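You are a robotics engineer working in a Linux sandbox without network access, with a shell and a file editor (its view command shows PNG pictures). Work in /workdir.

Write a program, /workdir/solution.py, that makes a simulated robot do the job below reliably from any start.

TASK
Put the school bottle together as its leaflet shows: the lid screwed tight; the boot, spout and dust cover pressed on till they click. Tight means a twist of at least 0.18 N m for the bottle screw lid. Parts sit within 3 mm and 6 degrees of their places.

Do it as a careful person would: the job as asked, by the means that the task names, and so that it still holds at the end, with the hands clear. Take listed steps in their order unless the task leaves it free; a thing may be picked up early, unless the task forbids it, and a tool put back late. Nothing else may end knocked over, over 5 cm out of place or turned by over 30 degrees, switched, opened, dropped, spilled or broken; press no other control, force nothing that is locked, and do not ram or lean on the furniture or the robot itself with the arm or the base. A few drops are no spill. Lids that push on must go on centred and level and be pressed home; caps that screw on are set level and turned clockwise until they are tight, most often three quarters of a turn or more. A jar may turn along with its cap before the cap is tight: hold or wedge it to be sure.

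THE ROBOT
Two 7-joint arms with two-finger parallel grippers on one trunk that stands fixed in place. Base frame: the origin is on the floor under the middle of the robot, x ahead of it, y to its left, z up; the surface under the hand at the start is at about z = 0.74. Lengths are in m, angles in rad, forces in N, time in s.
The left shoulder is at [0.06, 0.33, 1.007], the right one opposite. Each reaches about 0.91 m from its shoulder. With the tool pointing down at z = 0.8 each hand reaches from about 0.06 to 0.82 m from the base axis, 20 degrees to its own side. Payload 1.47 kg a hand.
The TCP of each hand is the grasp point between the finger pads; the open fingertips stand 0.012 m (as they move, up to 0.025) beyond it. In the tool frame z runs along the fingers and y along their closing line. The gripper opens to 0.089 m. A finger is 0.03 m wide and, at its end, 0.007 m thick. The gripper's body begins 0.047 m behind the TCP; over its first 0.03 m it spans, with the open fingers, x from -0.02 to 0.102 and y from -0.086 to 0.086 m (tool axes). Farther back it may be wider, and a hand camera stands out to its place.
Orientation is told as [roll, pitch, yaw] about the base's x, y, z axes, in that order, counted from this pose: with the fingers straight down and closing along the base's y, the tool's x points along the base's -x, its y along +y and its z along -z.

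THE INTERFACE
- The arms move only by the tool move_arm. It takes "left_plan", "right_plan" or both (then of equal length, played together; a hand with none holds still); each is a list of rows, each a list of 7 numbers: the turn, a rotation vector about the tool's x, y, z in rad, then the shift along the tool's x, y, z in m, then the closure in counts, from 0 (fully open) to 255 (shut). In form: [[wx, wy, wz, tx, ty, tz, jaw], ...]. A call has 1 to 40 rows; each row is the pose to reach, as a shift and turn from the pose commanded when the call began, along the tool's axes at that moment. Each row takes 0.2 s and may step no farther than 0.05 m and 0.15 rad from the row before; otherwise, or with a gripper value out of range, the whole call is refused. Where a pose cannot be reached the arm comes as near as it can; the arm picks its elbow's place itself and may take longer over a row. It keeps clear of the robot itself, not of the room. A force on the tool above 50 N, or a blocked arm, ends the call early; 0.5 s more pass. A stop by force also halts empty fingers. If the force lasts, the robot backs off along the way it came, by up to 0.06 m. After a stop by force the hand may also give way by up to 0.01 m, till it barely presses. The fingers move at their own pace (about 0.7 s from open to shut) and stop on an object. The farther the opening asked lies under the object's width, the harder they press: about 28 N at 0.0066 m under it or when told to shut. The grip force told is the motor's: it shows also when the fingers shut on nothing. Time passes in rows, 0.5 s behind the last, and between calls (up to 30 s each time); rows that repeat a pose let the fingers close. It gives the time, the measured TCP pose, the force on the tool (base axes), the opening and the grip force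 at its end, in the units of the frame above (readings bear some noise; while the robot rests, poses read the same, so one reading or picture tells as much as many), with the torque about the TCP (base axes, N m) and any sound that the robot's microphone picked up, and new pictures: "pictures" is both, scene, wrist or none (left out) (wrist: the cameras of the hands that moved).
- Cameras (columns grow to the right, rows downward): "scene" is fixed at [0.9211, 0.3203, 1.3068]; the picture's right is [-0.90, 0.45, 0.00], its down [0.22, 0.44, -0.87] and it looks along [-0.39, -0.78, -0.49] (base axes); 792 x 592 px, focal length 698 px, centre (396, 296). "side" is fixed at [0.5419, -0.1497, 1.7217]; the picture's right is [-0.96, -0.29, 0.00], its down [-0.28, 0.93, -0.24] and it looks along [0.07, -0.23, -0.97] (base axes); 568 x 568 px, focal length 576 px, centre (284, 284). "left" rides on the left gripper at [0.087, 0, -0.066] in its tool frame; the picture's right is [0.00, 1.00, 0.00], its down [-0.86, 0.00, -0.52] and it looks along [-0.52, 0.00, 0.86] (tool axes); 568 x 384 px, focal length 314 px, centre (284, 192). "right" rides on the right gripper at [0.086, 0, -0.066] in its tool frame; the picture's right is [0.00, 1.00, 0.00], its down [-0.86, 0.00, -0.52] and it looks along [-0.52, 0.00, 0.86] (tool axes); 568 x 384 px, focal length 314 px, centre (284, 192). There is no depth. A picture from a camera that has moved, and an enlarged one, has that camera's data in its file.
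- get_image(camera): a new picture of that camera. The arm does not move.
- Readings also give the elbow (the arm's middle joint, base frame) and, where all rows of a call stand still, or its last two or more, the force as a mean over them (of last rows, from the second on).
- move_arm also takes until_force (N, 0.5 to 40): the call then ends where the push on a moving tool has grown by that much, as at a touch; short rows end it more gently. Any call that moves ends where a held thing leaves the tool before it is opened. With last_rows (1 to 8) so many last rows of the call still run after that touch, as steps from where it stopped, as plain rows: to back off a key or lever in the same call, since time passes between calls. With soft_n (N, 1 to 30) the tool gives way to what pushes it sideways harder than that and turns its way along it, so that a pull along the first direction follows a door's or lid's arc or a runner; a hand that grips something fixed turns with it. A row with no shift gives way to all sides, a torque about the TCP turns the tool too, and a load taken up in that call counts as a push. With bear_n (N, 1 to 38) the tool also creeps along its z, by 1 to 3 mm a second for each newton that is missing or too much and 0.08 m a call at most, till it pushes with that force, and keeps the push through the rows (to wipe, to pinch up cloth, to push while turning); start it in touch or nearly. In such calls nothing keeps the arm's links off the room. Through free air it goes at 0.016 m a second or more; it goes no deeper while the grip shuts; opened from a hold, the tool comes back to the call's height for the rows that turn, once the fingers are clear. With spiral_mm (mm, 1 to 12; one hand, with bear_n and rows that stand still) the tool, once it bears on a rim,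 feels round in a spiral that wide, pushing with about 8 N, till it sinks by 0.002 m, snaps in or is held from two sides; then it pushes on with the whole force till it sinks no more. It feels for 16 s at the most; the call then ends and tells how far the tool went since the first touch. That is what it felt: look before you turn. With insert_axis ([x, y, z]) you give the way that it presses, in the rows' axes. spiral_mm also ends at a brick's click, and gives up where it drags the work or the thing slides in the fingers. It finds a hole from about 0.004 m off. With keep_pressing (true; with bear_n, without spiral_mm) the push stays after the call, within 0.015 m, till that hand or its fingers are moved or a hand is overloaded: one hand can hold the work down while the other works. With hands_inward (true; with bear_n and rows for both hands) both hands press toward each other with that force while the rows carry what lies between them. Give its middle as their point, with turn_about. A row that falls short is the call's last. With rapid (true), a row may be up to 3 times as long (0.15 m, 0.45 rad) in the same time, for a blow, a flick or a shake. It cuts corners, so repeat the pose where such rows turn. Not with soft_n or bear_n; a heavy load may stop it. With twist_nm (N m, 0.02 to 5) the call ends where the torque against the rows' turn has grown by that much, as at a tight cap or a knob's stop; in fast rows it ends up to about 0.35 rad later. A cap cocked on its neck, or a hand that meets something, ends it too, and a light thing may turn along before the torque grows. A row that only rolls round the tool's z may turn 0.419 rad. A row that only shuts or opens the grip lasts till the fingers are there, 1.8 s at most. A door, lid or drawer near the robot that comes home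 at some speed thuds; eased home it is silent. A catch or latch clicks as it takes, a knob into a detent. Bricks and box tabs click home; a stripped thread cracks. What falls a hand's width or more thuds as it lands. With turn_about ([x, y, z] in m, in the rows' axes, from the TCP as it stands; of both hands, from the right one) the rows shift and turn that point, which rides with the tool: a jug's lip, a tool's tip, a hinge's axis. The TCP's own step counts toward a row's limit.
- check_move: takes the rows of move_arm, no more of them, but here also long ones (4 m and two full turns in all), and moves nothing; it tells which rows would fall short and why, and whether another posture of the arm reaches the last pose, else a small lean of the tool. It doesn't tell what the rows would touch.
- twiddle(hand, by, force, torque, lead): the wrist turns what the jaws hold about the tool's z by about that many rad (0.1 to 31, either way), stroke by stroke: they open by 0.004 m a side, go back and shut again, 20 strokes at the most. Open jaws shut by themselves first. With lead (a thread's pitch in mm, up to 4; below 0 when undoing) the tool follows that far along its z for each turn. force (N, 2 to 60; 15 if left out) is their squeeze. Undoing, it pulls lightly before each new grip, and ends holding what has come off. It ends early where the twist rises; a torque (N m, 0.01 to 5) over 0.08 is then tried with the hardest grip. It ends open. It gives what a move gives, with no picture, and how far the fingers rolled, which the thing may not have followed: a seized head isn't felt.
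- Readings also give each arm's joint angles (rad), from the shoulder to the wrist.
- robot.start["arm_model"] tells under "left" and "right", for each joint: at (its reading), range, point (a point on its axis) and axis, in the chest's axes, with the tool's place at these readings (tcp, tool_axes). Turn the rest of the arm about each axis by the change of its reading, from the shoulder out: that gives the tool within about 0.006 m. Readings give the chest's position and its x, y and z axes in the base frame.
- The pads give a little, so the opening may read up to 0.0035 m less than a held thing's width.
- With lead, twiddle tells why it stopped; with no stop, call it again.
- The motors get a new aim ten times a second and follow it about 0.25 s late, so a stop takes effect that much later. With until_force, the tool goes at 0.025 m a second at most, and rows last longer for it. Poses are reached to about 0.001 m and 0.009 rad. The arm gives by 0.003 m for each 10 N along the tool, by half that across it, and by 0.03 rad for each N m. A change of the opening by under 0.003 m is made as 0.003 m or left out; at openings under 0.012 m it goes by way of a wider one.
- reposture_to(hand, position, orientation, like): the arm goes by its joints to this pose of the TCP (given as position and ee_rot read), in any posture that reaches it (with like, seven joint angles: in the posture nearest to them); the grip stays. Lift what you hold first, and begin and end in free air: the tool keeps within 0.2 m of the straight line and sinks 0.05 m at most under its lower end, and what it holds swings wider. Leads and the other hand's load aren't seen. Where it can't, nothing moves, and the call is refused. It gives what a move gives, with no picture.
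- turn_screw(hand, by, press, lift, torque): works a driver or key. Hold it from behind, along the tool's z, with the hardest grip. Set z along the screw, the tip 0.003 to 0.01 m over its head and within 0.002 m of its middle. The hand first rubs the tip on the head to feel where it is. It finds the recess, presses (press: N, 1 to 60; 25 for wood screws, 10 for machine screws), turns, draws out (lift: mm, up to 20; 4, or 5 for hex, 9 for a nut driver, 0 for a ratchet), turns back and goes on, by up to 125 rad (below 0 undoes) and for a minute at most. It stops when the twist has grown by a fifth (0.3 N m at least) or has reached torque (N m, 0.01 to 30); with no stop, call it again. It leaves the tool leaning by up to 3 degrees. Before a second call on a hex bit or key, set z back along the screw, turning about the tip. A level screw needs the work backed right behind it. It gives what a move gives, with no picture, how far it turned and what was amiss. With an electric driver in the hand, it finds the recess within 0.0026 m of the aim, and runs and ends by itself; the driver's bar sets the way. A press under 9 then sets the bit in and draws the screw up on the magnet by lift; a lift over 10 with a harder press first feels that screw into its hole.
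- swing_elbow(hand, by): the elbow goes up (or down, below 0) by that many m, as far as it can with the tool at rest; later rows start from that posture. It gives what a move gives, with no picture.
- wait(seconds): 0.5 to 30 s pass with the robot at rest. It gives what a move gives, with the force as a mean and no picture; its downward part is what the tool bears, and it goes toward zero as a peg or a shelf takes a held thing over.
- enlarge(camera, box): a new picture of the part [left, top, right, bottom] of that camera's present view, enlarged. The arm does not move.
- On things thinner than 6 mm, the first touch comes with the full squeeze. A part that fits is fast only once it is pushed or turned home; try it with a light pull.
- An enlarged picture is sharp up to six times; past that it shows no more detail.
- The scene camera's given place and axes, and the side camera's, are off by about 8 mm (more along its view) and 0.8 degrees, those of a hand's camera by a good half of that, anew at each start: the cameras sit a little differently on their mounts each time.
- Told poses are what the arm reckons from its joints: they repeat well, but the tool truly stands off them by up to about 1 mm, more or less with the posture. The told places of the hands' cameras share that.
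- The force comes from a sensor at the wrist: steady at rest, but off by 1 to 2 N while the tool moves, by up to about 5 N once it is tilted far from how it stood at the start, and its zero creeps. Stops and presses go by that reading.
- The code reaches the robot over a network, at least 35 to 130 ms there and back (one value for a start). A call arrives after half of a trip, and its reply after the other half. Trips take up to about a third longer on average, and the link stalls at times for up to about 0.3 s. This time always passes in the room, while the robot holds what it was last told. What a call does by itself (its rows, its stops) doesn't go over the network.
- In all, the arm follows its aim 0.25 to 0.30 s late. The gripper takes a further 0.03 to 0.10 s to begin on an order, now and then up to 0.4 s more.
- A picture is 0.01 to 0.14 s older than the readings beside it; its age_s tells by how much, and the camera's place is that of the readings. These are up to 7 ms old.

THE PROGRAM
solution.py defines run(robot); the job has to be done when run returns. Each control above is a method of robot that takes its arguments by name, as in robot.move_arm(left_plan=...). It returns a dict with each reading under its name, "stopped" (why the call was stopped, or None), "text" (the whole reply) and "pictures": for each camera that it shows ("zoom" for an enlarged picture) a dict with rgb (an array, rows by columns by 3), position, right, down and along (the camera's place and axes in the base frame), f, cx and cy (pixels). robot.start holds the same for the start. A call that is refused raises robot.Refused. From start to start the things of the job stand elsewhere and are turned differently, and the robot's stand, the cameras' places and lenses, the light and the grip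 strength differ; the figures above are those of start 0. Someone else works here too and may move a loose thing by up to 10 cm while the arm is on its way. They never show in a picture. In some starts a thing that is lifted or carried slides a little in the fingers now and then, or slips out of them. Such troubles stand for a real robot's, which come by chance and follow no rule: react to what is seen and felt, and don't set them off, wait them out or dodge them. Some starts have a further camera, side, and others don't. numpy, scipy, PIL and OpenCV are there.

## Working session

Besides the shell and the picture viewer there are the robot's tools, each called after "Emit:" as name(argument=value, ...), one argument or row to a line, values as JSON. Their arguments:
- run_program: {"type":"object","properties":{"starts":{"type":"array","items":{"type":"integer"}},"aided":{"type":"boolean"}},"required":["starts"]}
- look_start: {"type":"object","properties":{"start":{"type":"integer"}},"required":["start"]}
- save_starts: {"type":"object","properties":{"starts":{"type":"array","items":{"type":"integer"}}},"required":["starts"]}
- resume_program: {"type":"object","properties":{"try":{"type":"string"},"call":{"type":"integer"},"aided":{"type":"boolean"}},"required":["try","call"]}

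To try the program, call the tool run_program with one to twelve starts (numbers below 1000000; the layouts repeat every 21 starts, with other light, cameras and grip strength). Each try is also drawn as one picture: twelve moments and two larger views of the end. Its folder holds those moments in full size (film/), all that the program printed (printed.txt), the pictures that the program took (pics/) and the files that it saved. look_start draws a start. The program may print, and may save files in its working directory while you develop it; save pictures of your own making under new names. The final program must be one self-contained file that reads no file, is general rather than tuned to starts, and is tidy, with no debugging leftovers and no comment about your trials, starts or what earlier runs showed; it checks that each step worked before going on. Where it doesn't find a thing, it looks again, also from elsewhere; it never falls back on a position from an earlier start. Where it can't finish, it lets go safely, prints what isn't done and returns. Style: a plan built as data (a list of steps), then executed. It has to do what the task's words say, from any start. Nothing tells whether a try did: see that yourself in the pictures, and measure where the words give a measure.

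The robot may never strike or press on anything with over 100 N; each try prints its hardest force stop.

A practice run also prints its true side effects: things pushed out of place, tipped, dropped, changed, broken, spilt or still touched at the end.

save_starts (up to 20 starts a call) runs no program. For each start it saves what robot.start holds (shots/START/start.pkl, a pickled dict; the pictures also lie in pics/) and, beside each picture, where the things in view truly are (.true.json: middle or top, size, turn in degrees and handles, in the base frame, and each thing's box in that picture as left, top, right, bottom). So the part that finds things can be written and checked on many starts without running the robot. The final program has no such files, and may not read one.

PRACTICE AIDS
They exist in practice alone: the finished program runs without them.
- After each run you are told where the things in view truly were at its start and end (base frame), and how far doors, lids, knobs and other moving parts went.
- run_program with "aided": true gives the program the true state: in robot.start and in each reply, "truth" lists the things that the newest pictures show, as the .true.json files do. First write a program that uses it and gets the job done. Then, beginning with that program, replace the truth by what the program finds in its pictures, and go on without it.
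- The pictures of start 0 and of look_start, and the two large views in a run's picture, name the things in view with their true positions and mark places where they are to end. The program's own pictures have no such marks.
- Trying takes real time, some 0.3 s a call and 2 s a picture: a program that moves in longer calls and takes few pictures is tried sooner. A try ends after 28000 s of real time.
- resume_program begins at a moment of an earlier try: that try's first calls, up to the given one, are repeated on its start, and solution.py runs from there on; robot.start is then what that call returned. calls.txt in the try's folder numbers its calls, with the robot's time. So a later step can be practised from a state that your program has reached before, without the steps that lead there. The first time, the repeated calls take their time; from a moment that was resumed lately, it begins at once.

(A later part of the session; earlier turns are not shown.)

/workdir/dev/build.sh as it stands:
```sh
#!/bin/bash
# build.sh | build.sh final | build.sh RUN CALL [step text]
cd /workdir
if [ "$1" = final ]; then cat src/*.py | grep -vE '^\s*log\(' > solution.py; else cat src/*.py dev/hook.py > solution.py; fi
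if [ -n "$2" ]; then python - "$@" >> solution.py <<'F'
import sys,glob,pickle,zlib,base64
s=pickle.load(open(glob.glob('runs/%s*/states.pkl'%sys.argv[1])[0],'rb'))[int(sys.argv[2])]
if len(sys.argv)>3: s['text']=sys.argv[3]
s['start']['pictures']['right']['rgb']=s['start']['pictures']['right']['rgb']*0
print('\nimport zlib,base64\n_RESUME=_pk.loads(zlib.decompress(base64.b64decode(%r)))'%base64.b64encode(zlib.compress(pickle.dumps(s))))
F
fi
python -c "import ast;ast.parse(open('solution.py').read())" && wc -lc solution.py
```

```bash
cd /workdir; cat src/30_view.py
```

```text
# ---------------------------------------------------------------- pictures

# How far a fit may shift (m) and turn (rad) a part.
ON_TABLE = (0.01, 0.01, 1e-5, 1e-4, 1e-4, 0.3)
ON_BOTTLE = (0.005, 0.005, 0.005, 0.1, 0.1, 0.3)
STILL_IN_HAND = (0.0003, 0.001, 1e-5, 0.01, 1e-4, 0.1)
SLID_IN_HAND = (0.005, 0.001, 0.005, 0.02, 0.2, 0.2)


def chroma(logs):
    r, g, b = np.moveaxis(logs, -1, 0)
    return r - (g + b) / 2 + 0.866j * (g - b)


class Camera:
    """What is learnt about a camera: how it sits on its mount, its colour cast, and whether the light dazzles it."""
    WOOD = 0.21 + 0.10j

    def __init__(self):
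        self.mount, self.cast, self.dazzled = np.zeros(6), 0j, False

    def balance(self, views):
        """Take the cast from the table, which fills most of the views, unless it is burnt out."""
        self.dazzled = np.mean([view.burnt.mean() for view in views]) > 0.3
        if self.dazzled:
            return
        colours = np.concatenate([chroma(np.log(view.smooth[::4, ::4] + 8)).ravel() for view in views])
        usual = self.WOOD
        for radius in (0.2, 0.15, 0.12):
            near = colours[np.abs(colours - usual) < radius]
            usual = near.mean() if len(near) else usual
        self.cast = usual - self.WOOD


class View:
    """A picture with its camera's place, and the bodies that ride in front of the camera."""

    def __init__(self, picture, camera, screens=()):
        self.rgb = np.asarray(picture["rgb"])
        self.smooth = cv2.GaussianBlur(self.rgb.astype(np.float32), (0, 0), 0.8)
        self.told = Pose(picture["position"], np.array([picture[k] for k in ("right", "down", "along")]).T)
        self.f, self.centre = picture["f"], np.array([picture["cx"], picture["cy"]]) - 0.5
        self.size = np.array(self.rgb.shape[1::-1])
        self.camera, self.screens, self.colours = camera, list(screens), {}

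    @property
    def pose(self):
        return self.told * Pose(self.camera.mount[:3], turn(self.camera.mount[3:]))

    def project(self, points):
        q = self.pose.local(points)
        return self.centre + self.f * q[..., :2] / np.maximum(q[..., 2:], 1e-4)

    def pixels(self, points):
        """The rows and columns nearest to where the points show."""
        return tuple(np.clip(self.project(points), 0, self.size - 1).round().astype(int).T[::-1])

    def rays(self, pixels):
        xy = (np.atleast_2d(pixels) - self.centre) / self.f
        return np.c_[xy, np.ones(len(xy))] @ self.pose.R.T

    def on_level(self, pixels, z):
        eye, rays = self.pose.p, self.rays(pixels)
        return eye + rays * ((z - eye[2]) / np.minimum(rays[:, 2:], -1e-3))

    def scale(self, point):
        """Pixels per metre at a point."""
        return self.f / max(self.pose.local(point)[2], 0.01)

    def contains(self, pixels, margin=0):
        return np.all((pixels >= margin) & (pixels <= self.size - 1 - margin), axis=-1)

    def sees(self, points, screens=()):
        eye = self.pose.p
        return self.contains(self.project(points), 2) & (first_hit([*self.screens, *screens], eye, points - eye) > 0.99)

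    @cached_property
    def tones(self):
        """The hue (degrees) and saturation of each pixel."""
        colour = chroma(np.log(self.smooth + 8)) - self.camera.cast
        return np.angle(colour, deg=True), np.abs(colour)

    @cached_property
    def wood(self):
        hue, saturation = self.tones
        return (hue > -10) & (hue < 55) & (saturation > 0.06) & (self.smooth.max(2) > 45)

    @cached_property
    def table(self):
        return self.wood & (self.tones[1] < 0.48)

    @cached_property
    def against_table(self):
        """How much brighter, warmer and yellower each pixel is than the table around it."""
        logs = np.log(self.smooth + 8)
        usual = np.median(logs[self.table] if self.table.any() else logs.reshape(-1, 3), axis=0)
        small = cv2.resize(np.where(self.table[..., None], logs, usual), None, fx=0.25, fy=0.25)
        ground = cv2.medianBlur((small * 45).astype(np.uint8), 21).astype(np.float32) / 45
        r, g, b = (logs - cv2.resize(ground, tuple(self.size))).transpose(2, 0, 1)
        return g, r - b, g - b

    @cached_property
    def burnt(self):
        """The pixels that are white from too much light, and so could show anything."""
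        return (self.smooth.min(2) > 248).astype(np.float32)

    @cached_property
    def glare(self):
        """How much each pixel looks like a face that the light has bleached."""
        return (ramp(self.against_table[0], 0.15, 0.3) * ramp(self.tones[1], 0.4, 0.25)).astype(np.float32)

    def colour(self, part):
        """How much each pixel has the colour of the part, from 0 to 1."""
        if part not in self.colours:
            hue, saturation = self.tones
            bright, warm, yellow = self.against_table
            if part.hue is None:
                like = ramp(0.15 * bright - warm, 0.1, 0.2) * ramp(saturation, 0.22, 0.14) * ramp(bright, -0.9, -0.6)
            else:
                off = np.abs(np.degrees(wrap(np.radians(hue - part.hue))))
                like = ramp(off - 20 * self.camera.dazzled, 26, 14) * ramp(saturation, 0.06, 0.16)
                if 0 < part.hue < 90:
                    clipped = ramp(self.smooth[..., 0], 240, 250) * ramp(np.abs(hue - 52), 22, 14)
                    like = np.maximum(like * ramp(bright + 1.1 * warm, 0.18, 0.36),
                                      clipped * ramp(yellow, 0.03, 0.07) * ramp(bright, 0.03, 0.1))
                if part is LOOP:    # the floor has its hue, but is darker
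                    like = like * np.maximum(ramp(bright + warm - yellow, -0.25, -0.05), 0.3)
            self.colours[part] = like.astype(np.float32)
        return self.colours[part]


def match(view, part, pose, reach, screens=()):
    """Slide the part's silhouette over its colour: best shift in px, score and the share in sight."""
    eye, middle = view.pose.p, pose.apply(part.middle)
    corners = view.project(pose.apply(part.cloud))
    low, high = corners.min(0), corners.max(0)
    if np.any(high < 0) or np.any(low > view.size) or np.any(high - low > 3 * view.size):
        return np.zeros(2), 0.0, 0.0
    cell = max(1.0, np.sqrt(np.prod(high - low)) / 36)
    slack = 1 + int(reach * view.scale(middle) / cell)
    grid = np.stack(np.meshgrid(*(np.arange(a - (slack + 4) * cell, b + (slack + 5) * cell, cell)
                                  for a, b in zip(low, high))), -1)
    core = grid[slack:-slack, slack:-slack]
    depths = np.array([first_hit([(member.solids, pose * place)], eye, view.rays(core.reshape(-1, 2)))
                       for member, place in part.members.items()]).reshape(-1, *core.shape[:2])
    inside = np.isfinite(depths.min(0)).astype(np.float32)
    around = cv2.dilate(inside, cv2.getStructuringElement(cv2.MORPH_ELLIPSE, (7, 7))) - inside
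    depth = first_hit([*view.screens, *screens], eye, view.rays(grid.reshape(-1, 2))).reshape(grid.shape[:2])
    clear = (view.contains(grid) & (depth > view.pose.local(middle)[2])).astype(np.float32)

    def sampled(image):
        return clear * cv2.remap(image, grid.astype(np.float32), None, cv2.INTER_LINEAR)

    def mean(images, masks):
        total = sum(cv2.matchTemplate(image, mask, cv2.TM_CCORR) for image, mask in zip(images, masks))
        return total / max(np.sum(masks), 1)

    masks = [inside * (depths.argmin(0) == k) for k in range(len(depths))]
    likes = [sampled(view.colour(member)) for member in part.members]
    glares = np.maximum(likes, 0.8 * sampled(view.glare * (1 - view.burnt)))
    possible, share = np.maximum(glares, 0.8 * sampled(view.burnt)), mean([clear], [inside])
    filled = np.minimum(mean(possible, masks), 5 * mean(likes, masks)) / np.maximum(share, 0.4)
    score = filled - mean([glares.max(0)], [around]) / np.maximum(mean([clear], [around]), 0.4)
    row, column = np.unravel_index(score.argmax(), score.shape)
    return (np.array([column, row]) - slack) * cell, score[row, column], share[row, column]


def slide_to_match(view, part, pose, reach, screens=()):
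    """Shift a pose on the level until its silhouette covers the part's colour."""
    score = 0.0
    for span in (reach, reach / 3):
        middle = pose.apply(part.middle)
        shift, score, _ = match(view, part, pose, span, screens)
        pose = pose + (view.on_level(view.project(middle) + shift, middle[2])[0] - middle)
    return pose, score


def coverage(view, part, pose, screens=(), least=0.15):
    """The share of what should show of a part that has its colour; None if less than `least` of it is in sight."""
    eye, facing, likes, glares = view.pose.p, 0, [], []
    for member, place in part.members.items():
        points = (pose * place).apply(member.cloud)
        points = points[first_hit([(part.solids, pose)], eye, points - eye) > 0.99]
        pixels = view.pixels(points[view.sees(points, screens)])
        facing += len(points)
        likes.extend(view.colour(member)[pixels])
        glares.extend(np.maximum(view.glare[pixels], view.burnt[pixels]))
    if len(likes) <= least * facing:
        return None
    return min(np.maximum(likes, glares).mean(), 5 * np.mean(likes))


def blobs(view, part, level):
    """The places on the table of patches that have the part's colour and about its size."""
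    mask = np.max([view.colour(member) for member in part.members], axis=0) > 0.5
    mask = cv2.morphologyEx(mask.astype(np.uint8), cv2.MORPH_CLOSE, np.ones((3, 3)))
    _, _, stats, centres = cv2.connectedComponentsWithStats(mask)
    found = []
    for (left, top, width, height, area), centre in zip(stats[1:], centres[1:]):
        if area >= 12:
            place = view.on_level(centre, level + part.middle[2])[0]
            size = part.size * view.scale(place)
            if area > 0.12 * size ** 2 and max(width, height) < 3.6 * size and np.linalg.norm(place[:2]) < 1.2:
                around = view.table[max(0, top - 10):top + height + 10, max(0, left - 10):left + width + 10].mean()
                found.append((around * min(area / size ** 2, 0.5), flat(place) + level * UP))
    return [place for _, place in sorted(found, key=lambda item: -item[0])[:5]]


def candidates(views, part, level, leans, screens=()):
    """Resting poses of a part with how well the views bear out each one's colour, best first."""
    found, tried = [], []
    for view in views:
        for place in blobs(view, part, level):
            if any(np.linalg.norm(place - other) < 8 * MM for other in tried):
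                continue
            tried.append(place)
            for lean in leans:
                slid = [slide_to_match(view, part, part.resting(lean, spin, place), part.size, screens)
                        for spin in part.spins(lean, 16)]
                least = max(0.3, max(score for _, score in slid) - 0.1)
                for pose in (pose for pose, score in slid if score > least):
                    scores, shares = np.array([match(other, part, pose, 8 * MM, screens)[1:] for other in views]).T
                    weights = ramp(shares, 0.3, 0.8)
                    found.append((pose, scores @ weights / (weights.sum() + 0.4)))
    return sorted(found, key=lambda item: -item[1])


def find(views, part, level, leans, screens=()):
    """The resting pose that suits the part's colour and edges best, and a score from 0 to 1."""
    best = None, 0.0
    for pose, score in candidates(views, part, level, leans, screens)[:5]:
        pose, support = fit(views, part, pose, ON_TABLE, reach=4 * MM, screens=screens)
        best = max(best, (pose, np.sqrt(max(score, 0) * support)), key=lambda item: item[1])
    return best


def tell_lie(views, closes, part, place, screens):
    """Try every way that a part can rest near a place: the pose whose edges the close views support best."""
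    fits = []
    for lean in np.radians([0, *part.leans]):
        for spin in part.spins(lean, 12):
            pose = part.resting(lean, spin, place)
            pose.p = np.median([slide_to_match(view, part, pose, 0.015, screens)[0].p for view in views], axis=0)
            fits.append(fit(views, part, pose, ON_TABLE, reach=4 * MM, screens=screens))
    lies = []
    for pose, _ in sorted(fits, key=lambda item: -item[1])[:8]:
        supports = [fit([close], part, pose, ON_TABLE, reach=1.5 * MM, screens=screens)[1] for close in closes]
        lies.append((pose, sum(supports) / max(len(closes), 2)))
    log("  lies", *["%d/%d:%.2f" % (np.degrees(q.lean), np.degrees(bearing(q.axis)), s) for q, s in lies])
    return max(lies, key=lambda item: item[1] + 0.05 * (item[0].lean < 0.2))


def contour(view, part, pose, screens):
    """The visible edge points of a part, and how a shift of each moves it across its edge (px per m)."""
    camera, body = view.pose, [(part.solids, pose)]
    lines = [solid.lines(pose.local(camera.p), max(0.7 * MM, 1.5 / view.scale(pose.p))) for solid in part.firm]
    points, tangents, creases = (np.concatenate(column) for column in zip(*lines))
    points = pose.apply(points)
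    rays = points - camera.p
    across = unit(np.cross(rays, tangents @ pose.R.T))
    one, other = (first_hit(body, camera.p, rays + sign * 2e-5 * across) for sign in (1, -1))
    near, far = np.minimum(one, other), np.maximum(one, other)
    keep = (near < 1.03) & ((far > 1.03) | creases & (near > 0.995))
    points, rays, across = points[keep], rays[keep], (across * np.where(one > other, 1, -1)[:, None])[keep]
    backed = creases[keep] | (far[keep] >= first_hit(screens, camera.p, rays))
    in_picture = (across @ camera.R)[:, :2]
    length = np.linalg.norm(in_picture, axis=1, keepdims=True)
    gradient = across / length * view.f / (rays @ camera.axis)[:, None]
    keep = backed & view.sees(points, screens) & view.sees(points + 0.5 * MM * across, screens)
    return points[keep], (in_picture / length)[keep], gradient[keep]


def measure_edges(view, part, pose, reach, screens=()):
    """For each contour point, the offset in px of the picture's edge, and a weight."""
    points, normals, gradient = contour(view, part, pose, screens)
    reach = max(1.5, reach * view.scale(pose.apply(part.middle)))
    ticks = np.arange(-np.ceil(reach) - 2, np.ceil(reach) + 2.1, 0.5)
    xy = view.project(points)[:, None] + normals[:, None] * ticks[:, None]
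    values = np.stack([map_coordinates(view.smooth[..., c], [xy[..., 1], xy[..., 0]], order=1, mode="nearest")
                       for c in range(3)], -1)
    change, ticks = np.linalg.norm(values[:, 2:] - values[:, :-2], axis=2), ticks[1:-1]
    best = np.clip((change * np.exp(-0.5 * (ticks / reach) ** 2)).argmax(1), 2, len(ticks) - 3)
    near = np.take_along_axis(change, best[:, None] + np.arange(-2, 3), 1)
    peak = near - near.min(1, keepdims=True) + 1e-6
    offset = ticks[best] + 0.5 * (peak @ np.arange(-2, 3)) / peak.sum(1)
    return points, gradient, offset, np.clip((near[:, 2] - 4) / 8, 0, 1)


def robust_solve(rows, values, weights, noise, prior, spread):
    """Least squares that discounts outliers, pulled toward `prior` with the given spreads."""
    x = np.zeros(len(prior))
    for _ in range(6):
        w = weights / (1 + ((values - rows @ x) / noise) ** 2) ** 2
        x = np.linalg.solve(rows.T @ (rows * w[:, None]) + np.diag(spread ** -2.0),
                            rows.T @ (w * values) + prior * spread ** -2.0)
    return x


def fit(views, part, pose, spread, axes=np.eye(3), reach=2 * MM, screens=()):
    """Fit a part's edges. `spread` bounds three shifts and three turns along `axes`.

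    Returns the pose and the share of the visible contour that an edge supports.
    """
    total, spread, support = np.zeros(6), np.array(spread, float), 0.0
    if len(part.members) > 1:
        spread[5] = 1e-5    # the firm solids of an assembly are round, so they cannot tell its turn
    for span in np.geomspace(reach, 0.3 * MM, 6).repeat(2):
        centre, rows, values, weights, noise, close = pose.apply(part.middle), [], [], [], [], []
        for view in views:
            points, gradient, offset, weight = measure_edges(view, part, pose, span, screens)
            rows.append(np.c_[gradient @ axes, np.cross(points - centre, gradient) @ axes])
            values.append(offset)
            weights.append(0.2 * weight)
            noise.append(np.full(len(offset), max(1.0, span * view.scale(centre))))
            close.append(np.maximum(weight * (np.abs(offset) < max(0.8, 0.3 * MM * view.scale(centre))),
                                    0.3 * view.burnt[view.pixels(points)]))
        if sum(map(len, values)) < 12:
            return pose, 0.0
        step = robust_solve(*map(np.concatenate, (rows, values, weights, noise)), -total, spread)
        total += step
        pose = pose.turned(turn(axes @ step[3:]), centre) + axes @ step[:3]
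        support = np.concatenate(close).mean()
    return pose, support


def fit_either(view, part, pose, narrow, wide, axes=np.eye(3), start=None, screens=()):
    """The narrow fit, unless the picture bears out the wide one clearly better."""
    first = fit([view], part, pose, narrow, axes, 1.5 * MM + part.play, screens)
    second = fit([view], part, start or pose, wide, axes, 1.5 * MM, screens)
    log("  either", *[x for q, s in (first, second) for x in ((q.p - pose.p) @ axes * 1e3, np.degrees(np.cross(pose.axis, q.axis)) @ axes, s)])
    return second if second[1] > first[1] + 0.1 else first


def calibrate(views, poses, shift, twist):
    """Refine the mounts of the cameras together with the places of the parts that they all show."""
    cameras, parts = list(dict.fromkeys(view.camera for view in views)), list(poses)
    first, before = 6 * len(cameras), np.concatenate([camera.mount for camera in cameras])
    spread = np.array(([shift] * 3 + [twist] * 3) * len(cameras) + [0.01, 0.01, 0.3] * len(parts))
    for span in np.geomspace(shift, shift / 8, 6).repeat(2):
        rows, values, weights, noise = [], [], [], []
        for view, (k, part) in itertools.product(views, enumerate(parts)):
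            pose, camera, c, p = poses[part], view.pose, 6 * cameras.index(view.camera), first + 3 * k
            screens = [(other.solids, poses[other]) for other in parts if other is not part]
            points, gradient, offset, weight = measure_edges(view, part, pose, span, screens)
            block = np.zeros((len(points), len(spread)))
            block[:, c:c + 6] = -np.c_[gradient @ camera.R, np.cross(points - camera.p, gradient) @ camera.R]
            block[:, p:p + 3] = np.c_[gradient[:, :2], np.cross(points - pose.p, gradient)[:, 2]]
            rows.append(block)
            values.append(offset)
            weights.append(0.2 * weight)
            noise.append(np.full(len(offset), max(1.0, span * view.scale(pose.p))))
        prior = np.r_[before - np.concatenate([camera.mount for camera in cameras]), np.zeros(3 * len(parts))]
        step = robust_solve(*map(np.concatenate, (rows, values, weights, noise)), prior, spread)
        for camera, change in zip(cameras, step[:first].reshape(-1, 6)):
            camera.mount = camera.mount + change
        for part, (dx, dy, spin) in zip(parts, step[first:].reshape(-1, 3)):
            poses[part] = poses[part].turned(turn(spin * UP), poses[part].p) + [dx, dy, 0]
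```

```bash
cd /workdir; dev/build.sh final; grep -n "log\b\|chaos\|pickle\|open(" solution.py | head; awk 'length>120' solution.py | wc -l; python -m pyflakes solution.py 2>&1 | head; cp solution.py dev/final_072.py
```

```text
 1720 85593 solution.py
336:        colours = np.concatenate([chroma(np.log(view.smooth[::4, ::4] + 8)).ravel() for view in views])
389:        colour = chroma(np.log(self.smooth + 8)) - self.camera.cast
404:        logs = np.log(self.smooth + 8)
0
python3.13: No module named pyflakes
```

Emit:
run_program(
  starts=[50001,50002,50003,50004,50005,50006,50007,50008,50009,50010,50011,50012],
)

```text
start 50001: the program ran to its end; ended at 806 s after 490 calls; force stops 0; side effects: none; picture: runs/072_start50001/film.png
truly, at the start (base frame, m): bottle boot middle [0.628, -0.436, 0.755], turned -120.0 degrees; grip band middle [0.656, -0.562, 0.751], turned -36.0 degrees; carry loop middle [0.463, -0.378, 0.744], turned -85.0 degrees; fruit basket insert middle [0.731, -0.411, 0.771], turned -61.0 degrees; school bottle middle [0.835, -0.219, 0.813], turned -171.0 degrees; bottle screw lid middle [0.542, -0.491, 0.755], turned -123.0 degrees; drinking spout middle [0.631, -0.238, 0.752], turned -135.0 degrees; dust cover middle [0.677, -0.321, 0.757], turned -164.0 degrees; green felt marker middle [0.302, -0.588, 0.748], turned -41.0 degrees; pink felt marker middle [0.338, -0.624, 0.748], turned -48.0 degrees; purple marker cap middle [0.194, -0.648, 0.759], turned -45.0 degrees; red felt marker middle [0.383, -0.668, 0.748], turned -43.0 degrees; yellow marker cap middle [0.238, -0.691, 0.759], turned -45.0 degrees; blue felt marker middle [0.419, -0.705, 0.748], turned -49.0 degrees; pink marker cap middle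 [0.198, -0.731, 0.759], turned -45.0 degrees
truly, at the end (base frame, m): bottle boot middle [0.535, -0.289, 0.755], turned -117.0 degrees; grip band middle [0.535, -0.289, 0.825], turned -46.0 degrees; carry loop middle [0.527, -0.297, 0.873], turned -133.0 degrees; fruit basket insert middle [0.536, -0.289, 0.862], turned -63.0 degrees; school bottle middle [0.535, -0.289, 0.818], turned -138.0 degrees; bottle screw lid middle [0.535, -0.289, 0.895], turned 175.0 degrees; drinking spout middle [0.535, -0.289, 0.914], turned -90.0 degrees; dust cover middle [0.535, -0.289, 0.914], turned -149.0 degrees; green felt marker middle [0.302, -0.588, 0.748], turned -41.0 degrees; packed supply bin middle [0.673, 0.43, 0.906], turned -51.0 degrees; pink felt marker middle [0.338, -0.624, 0.748], turned -48.0 degrees; red felt marker middle [0.383, -0.668, 0.748], turned -43.0 degrees; backpack middle [0.632, 0.379, 0.796], turned 135.0 degrees
slide the grip band down the bottle: the grip band is not where it was
done

start 50002: the program ran to its end; ended at 864 s after 516 calls; force stops 0; side effects: none; picture: runs/072_start50002/film.png
truly, at the start (base frame, m): bottle boot middle [0.612, -0.397, 0.755], turned -155.0 degrees; grip band middle [0.633, -0.585, 0.751], turned -23.0 degrees; carry loop middle [0.499, -0.345, 0.744], turned -120.0 degrees; fruit basket insert middle [0.724, -0.258, 0.771], turned -24.0 degrees; school bottle middle [0.755, -0.161, 0.813], turned -118.0 degrees; bottle screw lid middle [0.501, -0.486, 0.755], turned -133.0 degrees; drinking spout middle [0.556, -0.273, 0.752], turned -118.0 degrees; dust cover middle [0.684, -0.346, 0.757], turned -113.0 degrees; green felt marker middle [0.302, -0.588, 0.748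], turned -41.0 degrees; pink felt marker middle [0.338, -0.624, 0.748], turned -48.0 degrees; red felt marker middle [0.383, -0.668, 0.748], turned -43.0 degrees; blue felt marker middle [0.419, -0.705, 0.748], turned -49.0 degrees
truly, at the end (base frame, m): bottle boot middle [0.394, -0.419, 0.755], turned -170.0 degrees; grip band middle [0.394, -0.419, 0.825], turned -13.0 degrees; carry loop middle [0.384, -0.424, 0.873], turned -154.0 degrees; fruit basket insert middle [0.394, -0.419, 0.862], turned -47.0 degrees; school bottle middle [0.394, -0.419, 0.818], turned -147.0 degrees; bottle screw lid middle [0.394, -0.419, 0.895], turned 22.0 degrees; drinking spout middle [0.394, -0.419, 0.914], turned -63.0 degrees; dust cover middle [0.394, -0.419, 0.914], turned -126.0 degrees; green felt marker middle [0.302, -0.588, 0.748], turned -41.0 degrees; pink felt marker middle [0.338, -0.624, 0.748], turned -48.0 degrees; red felt marker middle [0.383, -0.668, 0.748], turned -43.0 degrees; backpack middle [0.632, 0.379, 0.796], turned 135.0 degrees
hang the fruit basket in the mouth: the fruit basket is not where it was
done

start 50003: the program ran to its end; ended at 824 s after 493 calls; force stops 0; side effects: none; picture: runs/072_start50003/film.png
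truly, at the start (base frame, m): bottle boot middle [0.612, -0.411, 0.755], turned -118.0 degrees; grip band middle [0.542, -0.486, 0.751], turned -13.0 degrees; carry loop middle [0.429, -0.412, 0.744], turned -95.0 degrees; fruit basket insert middle [0.734, -0.311, 0.771], turned -58.0 degrees; school bottle middle [0.694, -0.155, 0.813], turned -113.0 degrees; bottle screw lid middle [0.672, -0.487, 0.755], turned -119.0 degrees; drinking spout middle [0.652, -0.296, 0.752], turned -119.0 degrees; dust cover middle [0.558, -0.291, 0.757], turned -133.0 degrees; green felt marker middle [0.302, -0.588, 0.748], turned -41.0 degrees; pink felt marker middle [0.338, -0.624, 0.748], turned -48.0 degrees; red felt marker middle [0.382, -0.669, 0.748], turned -43.0 degrees; blue felt marker middle [0.419, -0.705, 0.748], turned -49.0 degrees; yellow marker cap middle [0.238, -0.692, 0.759], turned -45.0 degrees; purple marker cap middle [0.194, -0.648, 0.759], turned -45.0 degrees; pink marker cap middle [0.198, -0.731, 0.759], turned -45.0 degrees; red marker cap middle [0.154, -0.687, 0.759], turned -45.0 degrees
truly, at the end (base frame, m): bottle boot middle [0.61, -0.183, 0.755], turned 28.0 degrees; grip band middle [0.61, -0.183, 0.825], turned 20.0 degrees; carry loop middle [0.603, -0.193, 0.873], turned -121.0 degrees; fruit basket insert middle [0.609, -0.183, 0.862], turned -49.0 degrees; school bottle middle [0.61, -0.183, 0.818], turned -144.0 degrees; bottle screw lid middle [0.61, -0.183, 0.895], turned -164.0 degrees; drinking spout middle [0.61, -0.183, 0.914], turned -122.0 degrees; dust cover middle [0.61, -0.183, 0.914], turned -122.0 degrees; green felt marker middle [0.302, -0.588, 0.748], turned -41.0 degrees; packed supply bin middle [0.673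, 0.43, 0.906], turned -51.0 degrees; pink felt marker middle [0.338, -0.624, 0.748], turned -48.0 degrees; red felt marker middle [0.382, -0.669, 0.748], turned -43.0 degrees; backpack middle [0.632, 0.379, 0.796], turned 135.0 degrees
set the spout on the lid: the spout is not where it was
done

start 50004: the program ran to its end; ended at 699 s after 444 calls; force stops 0; side effects: none; picture: runs/072_start50004/film.png
truly, at the start (base frame, m): bottle boot middle [0.701, -0.393, 0.755], turned -102.0 degrees; grip band middle [0.569, -0.544, 0.751], turned -15.0 degrees; carry loop middle [0.463, -0.422, 0.744], turned -127.0 degrees; fruit basket insert middle [0.773, -0.277, 0.771], turned -55.0 degrees; school bottle middle [0.864, -0.217, 0.813], turned -163.0 degrees; bottle screw lid middle [0.613, -0.429, 0.755], turned -139.0 degrees; drinking spout middle [0.697, -0.247, 0.752], turned -122.0 degrees; dust cover middle [0.508, -0.314, 0.757], turned -152.0 degrees; green felt marker middle [0.302, -0.588, 0.748], turned -41.0 degrees; pink felt marker middle [0.338, -0.624, 0.748], turned -48.0 degrees; red felt marker middle [0.382, -0.669, 0.748], turned -43.0 degrees; blue felt marker middle [0.419, -0.705, 0.748], turned -49.0 degrees; yellow marker cap middle [0.238, -0.692, 0.759], turned -45.0 degrees; purple marker cap middle [0.194, -0.648, 0.759], turned -45.0 degrees
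truly, at the end (base frame, m): bottle boot middle [0.603, -0.217, 0.755], turned -122.0 degrees; grip band middle [0.603, -0.216, 0.825], turned 25.0 degrees; carry loop middle [0.593, -0.224, 0.873], turned -141.0 degrees; fruit basket insert middle [0.603, -0.216, 0.862], turned -19.0 degrees; school bottle middle [0.603, -0.217, 0.818], turned -112.0 degrees; bottle screw lid middle [0.603, -0.217, 0.895], turned -62.0 degrees; drinking spout middle [0.603, -0.217, 0.914], turned -56.0 degrees; dust cover middle [0.603, -0.217, 0.914], turned -140.0 degrees; green felt marker middle [0.302, -0.588, 0.748], turned -41.0 degrees; packed supply bin middle [0.673, 0.43, 0.906], turned -51.0 degrees; pink felt marker middle [0.338, -0.624, 0.748], turned -48.0 degrees; red felt marker middle [0.382, -0.669, 0.748], turned -43.0 degrees; backpack middle [0.632, 0.379, 0.796], turned 135.0 degrees
done

start 50005: the program ran to its end; ended at 953 s after 572 calls; force stops 0; side effects: none; picture: runs/072_start50005/film.png
truly, at the start (base frame, m): bottle boot middle [0.638, -0.386, 0.755], turned -122.0 degrees; grip band middle [0.558, -0.552, 0.751], turned -66.0 degrees; carry loop middle [0.452, -0.471, 0.744], turned -145.0 degrees; fruit basket insert middle [0.698, -0.271, 0.771], turned -61.0 degrees; school bottle middle [0.747, -0.151, 0.813], turned -116.0 degrees; bottle screw lid middle [0.552, -0.433, 0.755], turned -120.0 degrees; drinking spout middle [0.514, -0.257, 0.752], turned -111.0 degrees; dust cover middle [0.583, -0.27, 0.757], turned -129.0 degrees; green felt marker middle [0.302, -0.588, 0.748], turned -41.0 degrees; pink felt marker middle [0.338, -0.624, 0.748], turned -48.0 degrees; yellow marker cap middle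 [0.238, -0.691, 0.759], turned -45.0 degrees; red felt marker middle [0.383, -0.668, 0.748], turned -43.0 degrees; pink marker cap middle [0.198, -0.731, 0.759], turned -45.0 degrees; blue felt marker middle [0.419, -0.705, 0.748], turned -49.0 degrees
truly, at the end (base frame, m): bottle boot middle [0.632, -0.148, 0.755], turned -59.0 degrees; grip band middle [0.633, -0.148, 0.825], turned -28.0 degrees; carry loop middle [0.624, -0.157, 0.873], turned -137.0 degrees; fruit basket insert middle [0.632, -0.149, 0.862], turned -63.0 degrees; school bottle middle [0.632, -0.148, 0.817], turned -9.0 degrees; bottle screw lid middle [0.632, -0.148, 0.895], turned 177.0 degrees; drinking spout middle [0.632, -0.148, 0.913], turned -15.0 degrees; dust cover middle [0.632, -0.148, 0.914], turned -121.0 degrees; green felt marker middle [0.302, -0.588, 0.748], turned -41.0 degrees; packed supply bin middle [0.673, 0.43, 0.906], turned -51.0 degrees; pink felt marker middle [0.338, -0.624, 0.748], turned -48.0 degrees; red felt marker middle [0.383, -0.668, 0.748], turned -43.0 degrees; backpack middle [0.632, 0.379, 0.796], turned 135.0 degrees
set the bottle in the boot: the bottle has slipped out of the fingers
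slide the grip band down the bottle: the grip band is not where it was
done

start 50006: the program ran to its end; ended at 750 s after 473 calls; force stops 0; side effects: none; picture: runs/072_start50006/film.png
truly, at the start (base frame, m): bottle boot middle [0.619, -0.41, 0.755], turned -120.0 degrees; grip band middle [0.687, -0.478, 0.751], turned -34.0 degrees; carry loop middle [0.441, -0.411, 0.744], turned -95.0 degrees; fruit basket insert middle [0.711, -0.332, 0.771], turned -63.0 degrees; school bottle middle [0.696, -0.173, 0.813], turned -152.0 degrees; bottle screw lid middle [0.515, -0.493, 0.755], turned -108.0 degrees; drinking spout middle [0.791, -0.259, 0.752], turned -121.0 degrees; dust cover middle [0.538, -0.3, 0.757], turned -123.0 degrees; green felt marker middle [0.302, -0.588, 0.748], turned -41.0 degrees; pink felt marker middle [0.338, -0.624, 0.748], turned -48.0 degrees; red felt marker middle [0.383, -0.668, 0.748], turned -43.0 degrees; blue felt marker middle [0.419, -0.705, 0.748], turned -49.0 degrees; yellow marker cap middle [0.238, -0.691, 0.759], turned -45.0 degrees; purple marker cap middle [0.194, -0.648, 0.759], turned -45.0 degrees; school bottle leaflet middle [0.74, -0.648, 0.873], turned -132.0 degrees; pink marker cap middle [0.198, -0.731, 0.759], turned -45.0 degrees
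truly, at the end (base frame, m): bottle boot middle [0.613, -0.211, 0.755], turned 29.0 degrees; grip band middle [0.612, -0.212, 0.825], turned -12.0 degrees; carry loop middle [0.606, -0.221, 0.873], turned -123.0 degrees; fruit basket insert middle [0.613, -0.211, 0.862], turned -54.0 degrees; school bottle middle [0.613, -0.211, 0.818], turned 169.0 degrees; bottle screw lid middle [0.613, -0.211, 0.895], turned -167.0 degrees; drinking spout middle [0.613, -0.211, 0.914], turned -117.0 degrees; dust cover middle [0.613, -0.211, 0.914], turned -113.0 degrees; green felt marker middle [0.302, -0.588, 0.748], turned -41.0 degrees; packed supply bin middle [0.673, 0.43, 0.906], turned -51.0 degrees; pink felt marker middle [0.338, -0.624, 0.748], turned -48.0 degrees; red felt marker middle [0.383, -0.668, 0.748], turned -43.0 degrees; backpack middle [0.632, 0.379, 0.796], turned 135.0 degrees
done

start 50007: the program ran to its end; ended at 742 s after 458 calls; force stops 0; side effects: none; picture: runs/072_start50007/film.png
truly, at the start (base frame, m): bottle boot middle [0.667, -0.358, 0.755], turned -107.0 degrees; grip band middle [0.63, -0.483, 0.751], turned -71.0 degrees; carry loop middle [0.492, -0.337, 0.744], turned -100.0 degrees; fruit basket insert middle [0.769, -0.287, 0.771], turned -43.0 degrees; school bottle middle [0.725, -0.18, 0.813], turned -165.0 degrees; bottle screw lid middle [0.543, -0.447, 0.755], turned -127.0 degrees; drinking spout middle [0.567, -0.256, 0.752], turned -126.0 degrees; dust cover middle [0.604, -0.309, 0.757], turned -136.0 degrees; green felt marker middle [0.302, -0.588, 0.748], turned -41.0 degrees; pink felt marker middle [0.338, -0.624, 0.748], turned -48.0 degrees; red felt marker middle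 [0.383, -0.668, 0.748], turned -43.0 degrees; blue felt marker middle [0.419, -0.705, 0.748], turned -49.0 degrees; purple marker cap middle [0.194, -0.648, 0.759], turned -45.0 degrees; yellow marker cap middle [0.238, -0.691, 0.759], turned -45.0 degrees
truly, at the end (base frame, m): bottle boot middle [0.391, -0.421, 0.755], turned 9.0 degrees; grip band middle [0.391, -0.422, 0.825], turned -76.0 degrees; carry loop middle [0.38, -0.426, 0.873], turned -155.0 degrees; fruit basket insert middle [0.391, -0.422, 0.862], turned -144.0 degrees; school bottle middle [0.391, -0.421, 0.817], turned 99.0 degrees; bottle screw lid middle [0.391, -0.421, 0.895], turned 145.0 degrees; drinking spout middle [0.391, -0.421, 0.914], turned -150.0 degrees; dust cover middle [0.391, -0.421, 0.914], turned -149.0 degrees; pencil pouch middle [0.683, 0.435, 0.937], turned -51.0 degrees; green felt marker middle [0.302, -0.588, 0.748], turned -41.0 degrees; packed supply bin middle [0.673, 0.43, 0.906], turned -51.0 degrees; pink felt marker middle [0.338, -0.624, 0.748], turned -48.0 degrees; red felt marker middle [0.383, -0.668, 0.748], turned -43.0 degrees; backpack middle [0.632, 0.379, 0.796], turned 135.0 degrees
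done

start 50008: the program ran to its end; ended at 717 s after 465 calls; force stops 0; side effects: none; picture: runs/072_start50008/film.png
truly, at the start (base frame, m): bottle boot middle [0.665, -0.422, 0.755], turned -137.0 degrees; grip band middle [0.683, -0.56, 0.751], turned -8.0 degrees; carry loop middle [0.461, -0.488, 0.744], turned -95.0 degrees; fruit basket insert middle [0.74, -0.461, 0.771], turned -46.0 degrees; school bottle middle [0.841, -0.266, 0.813], turned -165.0 degrees; bottle screw lid middle [0.563, -0.435, 0.755], turned -148.0 degrees; drinking spout middle [0.548, -0.264, 0.752], turned -99.0 degrees; dust cover middle [0.61, -0.3, 0.757], turned -116.0 degrees; green felt marker middle [0.302, -0.588, 0.748], turned -41.0 degrees; pink felt marker middle [0.338, -0.624, 0.748], turned -48.0 degrees; red felt marker middle [0.383, -0.668, 0.748], turned -43.0 degrees; blue felt marker middle [0.419, -0.705, 0.748], turned -49.0 degrees; yellow marker cap middle [0.238, -0.691, 0.759], turned -45.0 degrees; purple marker cap middle [0.194, -0.648, 0.759], turned -45.0 degrees; pink marker cap middle [0.198, -0.731, 0.759], turned -45.0 degrees; red marker cap middle [0.154, -0.687, 0.759], turned -45.0 degrees
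truly, at the end (base frame, m): bottle boot middle [0.641, -0.18, 0.755], turned -83.0 degrees; grip band middle [0.641, -0.181, 0.825], turned 30.0 degrees; carry loop middle [0.634, -0.189, 0.873], turned -128.0 degrees; fruit basket insert middle [0.641, -0.181, 0.862], turned -9.0 degrees; school bottle middle [0.641, -0.18, 0.818], turned -59.0 degrees; bottle screw lid middle [0.641, -0.18, 0.895], turned -44.0 degrees; drinking spout middle [0.641, -0.18, 0.914], turned -10.0 degrees; dust cover middle [0.641, -0.18, 0.914], turned -106.0 degrees; green felt marker middle [0.302, -0.588, 0.748], turned -41.0 degrees; packed supply bin middle [0.673, 0.43, 0.906], turned -51.0 degrees; pink felt marker middle [0.338, -0.624, 0.748], turned -48.0 degrees; red felt marker middle [0.383, -0.668, 0.748], turned -43.0 degrees; backpack middle [0.632, 0.379, 0.796], turned 135.0 degrees
done

start 50009: the program ran to its end; ended at 664 s after 382 calls; force stops 0; side effects: kid lid is still touched; picture: runs/072_start50009/film.png
truly, at the start (base frame, m): bottle boot middle [0.626, -0.382, 0.755], turned -126.0 degrees; grip band middle [0.625, -0.564, 0.751], turned -64.0 degrees; carry loop middle [0.43, -0.38, 0.744], turned -137.0 degrees; fruit basket insert middle [0.777, -0.405, 0.771], turned -72.0 degrees; school bottle middle [0.764, -0.208, 0.813], turned -154.0 degrees; bottle screw lid middle [0.667, -0.461, 0.755], turned -125.0 degrees; drinking spout middle [0.781, -0.289, 0.752], turned -113.0 degrees; dust cover middle [0.71, -0.325, 0.757], turned -122.0 degrees; green felt marker middle [0.302, -0.588, 0.748], turned -41.0 degrees; pink felt marker middle [0.338, -0.624, 0.748], turned -48.0 degrees; red felt marker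 middle [0.383, -0.668, 0.748], turned -43.0 degrees; blue felt marker middle [0.419, -0.705, 0.748], turned -49.0 degrees; yellow marker cap middle [0.238, -0.691, 0.759], turned -45.0 degrees; purple marker cap middle [0.194, -0.648, 0.759], turned -45.0 degrees; pink marker cap middle [0.198, -0.731, 0.759], turned -45.0 degrees; red marker cap middle [0.154, -0.687, 0.759], turned -45.0 degrees
truly, at the end (base frame, m): bottle boot middle [0.434, -0.462, 0.755], turned -149.0 degrees; grip band middle [0.434, -0.462, 0.825], turned -53.0 degrees; carry loop middle [0.424, -0.469, 0.873], turned -144.0 degrees; fruit basket insert middle [0.284, -0.506, 0.757], turned 58.0 degrees; school bottle middle [0.434, -0.461, 0.818], turned 180.0 degrees; bottle screw lid middle [0.442, -0.474, 0.904], turned -146.0 degrees; drinking spout middle [0.781, -0.289, 0.752], turned -113.0 degrees; dust cover middle [0.71, -0.325, 0.757], turned -122.0 degrees; green felt marker middle [0.302, -0.588, 0.748], turned -41.0 degrees; pink felt marker middle [0.338, -0.624, 0.748], turned -48.0 degrees; red felt marker middle [0.383, -0.668, 0.748], turned -43.0 degrees; blue felt marker middle [0.419, -0.705, 0.748], turned -49.0 degrees; yellow marker cap middle [0.238, -0.691, 0.759], turned -45.0 degrees; purple marker cap middle [0.194, -0.648, 0.759], turned -45.0 degrees; pink marker cap middle [0.198, -0.731, 0.759], turned -45.0 degrees; red marker cap middle [0.154, -0.687, 0.759], turned -45.0 degrees
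set the lid on the neck: the lid is not in the fingers as it was taken
set the lid on the neck: the hand met something on its way
set the lid on the neck: the hand met something on its way
set the lid on the neck: the hand met something on its way
set the lid on the neck: the hand met something on its way
set the lid on the neck: the hand met something on its way
set the lid on the neck: the hand met something on its way
set the lid on the neck: the hand met something on its way
let go: the hand met something on its way
not done: set the lid on the neck; hold the bottle and screw the lid tight; let go of the bottle; set the spout on the lid; press the spout home; set the dust cover over the spout; press the dust cover home; take the hands clear

start 50010: the program ran to its end; ended at 693 s after 452 calls; force stops 0; side effects: none; picture: runs/072_start50010/film.png
truly, at the start (base frame, m): bottle boot middle [0.662, -0.44, 0.755], turned -125.0 degrees; grip band middle [0.606, -0.56, 0.751], turned -53.0 degrees; carry loop middle [0.541, -0.381, 0.744], turned -136.0 degrees; fruit basket insert middle [0.778, -0.398, 0.771], turned -71.0 degrees; school bottle middle [0.81, -0.205, 0.813], turned -152.0 degrees; bottle screw lid middle [0.513, -0.481, 0.755], turned -125.0 degrees; drinking spout middle [0.59, -0.258, 0.752], turned -106.0 degrees; dust cover middle [0.631, -0.303, 0.757], turned -148.0 degrees; green felt marker middle [0.302, -0.588, 0.748], turned -41.0 degrees; pink felt marker middle [0.338, -0.624, 0.748], turned -48.0 degrees; red felt marker middle [0.383, -0.668, 0.748], turned -43.0 degrees; purple marker cap middle [0.194, -0.648, 0.759], turned -45.0 degrees; yellow marker cap middle [0.238, -0.691, 0.759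], turned -45.0 degrees; blue felt marker middle [0.419, -0.705, 0.748], turned -49.0 degrees; red marker cap middle [0.154, -0.687, 0.759], turned -45.0 degrees; pink marker cap middle [0.198, -0.731, 0.759], turned -45.0 degrees
truly, at the end (base frame, m): bottle boot middle [0.412, -0.408, 0.755], turned -130.0 degrees; grip band middle [0.411, -0.408, 0.825], turned -44.0 degrees; carry loop middle [0.401, -0.413, 0.873], turned -155.0 degrees; fruit basket insert middle [0.412, -0.408, 0.862], turned -81.0 degrees; school bottle middle [0.412, -0.408, 0.818], turned -95.0 degrees; bottle screw lid middle [0.412, -0.408, 0.895], turned -111.0 degrees; drinking spout middle [0.412, -0.408, 0.914], turned -145.0 degrees; dust cover middle [0.412, -0.408, 0.914], turned -163.0 degrees; green felt marker middle [0.302, -0.588, 0.748], turned -41.0 degrees; packed supply bin middle [0.673, 0.43, 0.906], turned -51.0 degrees; pink felt marker middle [0.338, -0.624, 0.748], turned -48.0 degrees; red felt marker middle [0.383, -0.668, 0.748], turned -43.0 degrees; backpack middle [0.632, 0.379, 0.796], turned 135.0 degrees
done

start 50011: the program ran to its end; ended at 848 s after 499 calls; force stops 0; side effects: none; picture: runs/072_start50011/film.png
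truly, at the start (base frame, m): bottle boot middle [0.662, -0.361, 0.755], turned -124.0 degrees; grip band middle [0.633, -0.599, 0.751], turned -69.0 degrees; carry loop middle [0.515, -0.475, 0.744], turned -111.0 degrees; fruit basket insert middle [0.803, -0.316, 0.771], turned -30.0 degrees; school bottle middle [0.68, -0.173, 0.813], turned -109.0 degrees; bottle screw lid middle [0.582, -0.405, 0.755], turned -150.0 degrees; drinking spout middle [0.748, -0.246, 0.752], turned -132.0 degrees; dust cover middle [0.545, -0.309, 0.757], turned -98.0 degrees; green felt marker middle [0.302, -0.588, 0.748], turned -41.0 degrees; pink felt marker middle [0.338, -0.624, 0.748], turned -48.0 degrees; red felt marker middle [0.382, -0.669, 0.748], turned -43.0 degrees; blue felt marker middle [0.419, -0.705, 0.748], turned -49.0 degrees
truly, at the end (base frame, m): bottle boot middle [0.41, -0.411, 0.755], turned -146.0 degrees; grip band middle [0.41, -0.412, 0.825], turned -61.0 degrees; carry loop middle [0.399, -0.415, 0.873], turned -166.0 degrees; fruit basket insert middle [0.41, -0.412, 0.862], turned -56.0 degrees; school bottle middle [0.41, -0.411, 0.818], turned -132.0 degrees; bottle screw lid middle [0.41, -0.411, 0.895], turned 13.0 degrees; drinking spout middle [0.41, -0.411, 0.914], turned -86.0 degrees; dust cover middle [0.41, -0.411, 0.914], turned -115.0 degrees; green felt marker middle [0.302, -0.588, 0.748], turned -41.0 degrees; packed supply bin middle [0.673, 0.43, 0.906], turned -51.0 degrees; pink felt marker middle [0.338, -0.624, 0.748], turned -48.0 degrees; red felt marker middle [0.382, -0.669, 0.748], turned -43.0 degrees; backpack middle [0.632, 0.379, 0.796], turned 135.0 degrees
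hang the fruit basket in the mouth: the fruit basket is not where it was
done

start 50012: the program ran to its end; ended at 824 s after 514 calls; force stops 0; side effects: none; picture: runs/072_start50012/film.png
truly, at the start (base frame, m): bottle boot middle [0.616, -0.389, 0.755], turned -147.0 degrees; grip band middle [0.565, -0.577, 0.751], turned -17.0 degrees; carry loop middle [0.497, -0.418, 0.744], turned -86.0 degrees; fruit basket insert middle [0.766, -0.275, 0.771], turned -32.0 degrees; school bottle middle [0.687, -0.183, 0.813], turned -118.0 degrees; bottle screw lid middle [0.715, -0.471, 0.755], turned -134.0 degrees; drinking spout middle [0.631, -0.301, 0.752], turned -162.0 degrees; dust cover middle [0.704, -0.298, 0.757], turned -127.0 degrees; green felt marker middle [0.302, -0.588, 0.748], turned -41.0 degrees; pink felt marker middle [0.338, -0.624, 0.748], turned -48.0 degrees; red felt marker middle [0.383, -0.668, 0.748], turned -43.0 degrees; blue felt marker middle [0.419, -0.705, 0.748], turned -49.0 degrees
truly, at the end (base frame, m): bottle boot middle [0.382, -0.423, 0.755], turned -166.0 degrees; grip band middle [0.382, -0.424, 0.825], turned -17.0 degrees; carry loop middle [0.371, -0.428, 0.873], turned -157.0 degrees; fruit basket insert middle [0.381, -0.422, 0.862], turned -162.0 degrees; school bottle middle [0.382, -0.423, 0.818], turned 168.0 degrees; bottle screw lid middle [0.382, -0.423, 0.895], turned -109.0 degrees; drinking spout middle [0.382, -0.423, 0.914], turned -116.0 degrees; dust cover middle [0.382, -0.423, 0.914], turned -121.0 degrees; green felt marker middle [0.302, -0.588, 0.748], turned -41.0 degrees; pink felt marker middle [0.338, -0.624, 0.748], turned -48.0 degrees; red felt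 marker middle [0.383, -0.668, 0.748], turned -43.0 degrees; backpack middle [0.632, 0.379, 0.796], turned 135.0 degrees
set the bottle in the boot: the bottle has slipped out of the fingers
done
```

```bash
cd /workdir; ls runs/072_start50009 runs/072_start50009/pics | head -120; tail -n 110 runs/072_start50009/calls.txt | cut -c1-200
```

```text
runs/072_start50009:
calls.txt
film
film.png
pics
printed.txt
solution.py

runs/072_start50009/pics:
000_left.json
000_left.png
000_right.json
000_right.png
000_scene.json
000_scene.png
000_side.json
000_side.png
006_right.json
006_right.png
010_right.json
010_right.png
013_right.json
013_right.png
017_right.json
017_right.png
031_right.json
031_right.png
032_zoom.json
032_zoom.png
037_right.json
037_right.png
038_zoom.json
038_zoom.png
055_right.json
055_right.png
056_zoom.json
056_zoom.png
061_right.json
061_right.png
062_zoom.json
062_zoom.png
067_right.json
067_right.png
068_zoom.json
068_zoom.png
073_right.json
073_right.png
074_zoom.json
074_zoom.png
079_right.json
079_right.png
080_zoom.json
080_zoom.png
089_right.json
089_right.png
090_zoom.json
090_zoom.png
091_zoom.json
091_zoom.png
110_right.json
110_right.png
116_right.json
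116_right.png
117_zoom.json
117_zoom.png
120_right.json
120_right.png
121_zoom.json
121_zoom.png
141_right.json
141_right.png
142_zoom.json
142_zoom.png
148_right.json
148_right.png
149_zoom.json
149_zoom.png
154_right.json
154_right.png
155_zoom.json
155_zoom.png
166_right.json
166_right.png
167_zoom.json
167_zoom.png
168_zoom.json
168_zoom.png
178_right.json
178_right.png
183_right.json
183_right.png
184_zoom.json
184_zoom.png
190_right.json
190_right.png
191_zoom.json
191_zoom.png
196_right.json
196_right.png
197_zoom.json
197_zoom.png
207_right.json
207_right.png
208_zoom.json
208_zoom.png
210_zoom.json
210_zoom.png
218_right.json
218_right.png
223_right.json
223_right.png
224_zoom.json
224_zoom.png
229_right.json
229_right.png
230_zoom.json
230_zoom.png
235_right.json
235_right.png
236_zoom.json
249 376.9 s move_arm
250 378.7 s move_arm
251 380.1 s move_arm
252 381.2 s move_arm
253 381.4 s get_image
254 381.9 s enlarge
255 384.0 s move_arm
256 384.9 s move_arm
257 388.6 s move_arm
258 389.5 s move_arm
259 390.4 s move_arm
260 394.1 s move_arm
261 395.0 s move_arm
262 395.9 s move_arm
263 399.5 s move_arm
264 403.7 s move_arm
265 407.8 s move_arm
266 409.9 s move_arm
267 417.3 s move_arm
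268 419.4 s move_arm
269 420.2 s move_arm
270 424.1 s move_arm
271 425.0 s move_arm
272 425.9 s move_arm
273 429.5 s move_arm
274 430.4 s move_arm
275 431.3 s move_arm
276 435.0 s move_arm
277 439.3 s move_arm
278 443.2 s move_arm
279 445.9 s move_arm
280 452.0 s move_arm
281 453.7 s move_arm
282 454.6 s move_arm
283 458.3 s move_arm
284 459.2 s move_arm
285 460.1 s move_arm
286 463.8 s move_arm
287 464.7 s move_arm
288 465.6 s move_arm
289 469.2 s move_arm
290 473.6 s move_arm
291 477.5 s move_arm
292 480.2 s move_arm
293 486.4 s move_arm
294 488.1 s move_arm
295 489.0 s move_arm
296 492.6 s move_arm
297 493.5 s move_arm
298 494.4 s move_arm
299 498.0 s move_arm
300 498.9 s move_arm
301 499.8 s move_arm
302 503.5 s move_arm
303 507.7 s move_arm
304 511.6 s move_arm
305 514.3 s move_arm
306 520.5 s move_arm
307 522.2 s move_arm
308 523.0 s move_arm
309 526.7 s move_arm
310 527.7 s move_arm
311 528.5 s move_arm
312 532.2 s move_arm
313 533.1 s move_arm
314 534.0 s move_arm
315 537.8 s move_arm
316 542.0 s move_arm
317 545.9 s move_arm
318 548.6 s move_arm
319 555.9 s move_arm
320 557.9 s move_arm
321 558.8 s move_arm
322 562.4 s move_arm
323 563.3 s move_arm
324 564.2 s move_arm
325 567.9 s move_arm
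326 568.7 s move_arm
327 569.6 s move_arm
328 573.4 s move_arm
329 577.6 s move_arm
330 581.5 s move_arm
331 584.2 s move_arm
332 591.6 s move_arm
333 593.5 s move_arm
334 594.4 s move_arm
335 598.0 s move_arm
336 598.9 s move_arm
337 599.8 s move_arm
338 603.4 s move_arm
339 604.3 s move_arm
340 605.2 s move_arm
341 608.9 s move_arm
342 613.1 s move_arm
343 617.0 s move_arm
344 619.8 s move_arm
345 627.9 s move_arm
346 629.8 s move_arm
347 630.7 s move_arm
348 634.3 s move_arm
349 635.2 s move_arm
350 636.1 s move_arm
351 639.8 s move_arm
352 640.7 s move_arm
353 641.6 s move_arm
354 645.2 s move_arm
355 649.5 s move_arm
356 653.3 s move_arm
357 656.1 s move_arm
358 664.1 s move_arm
```

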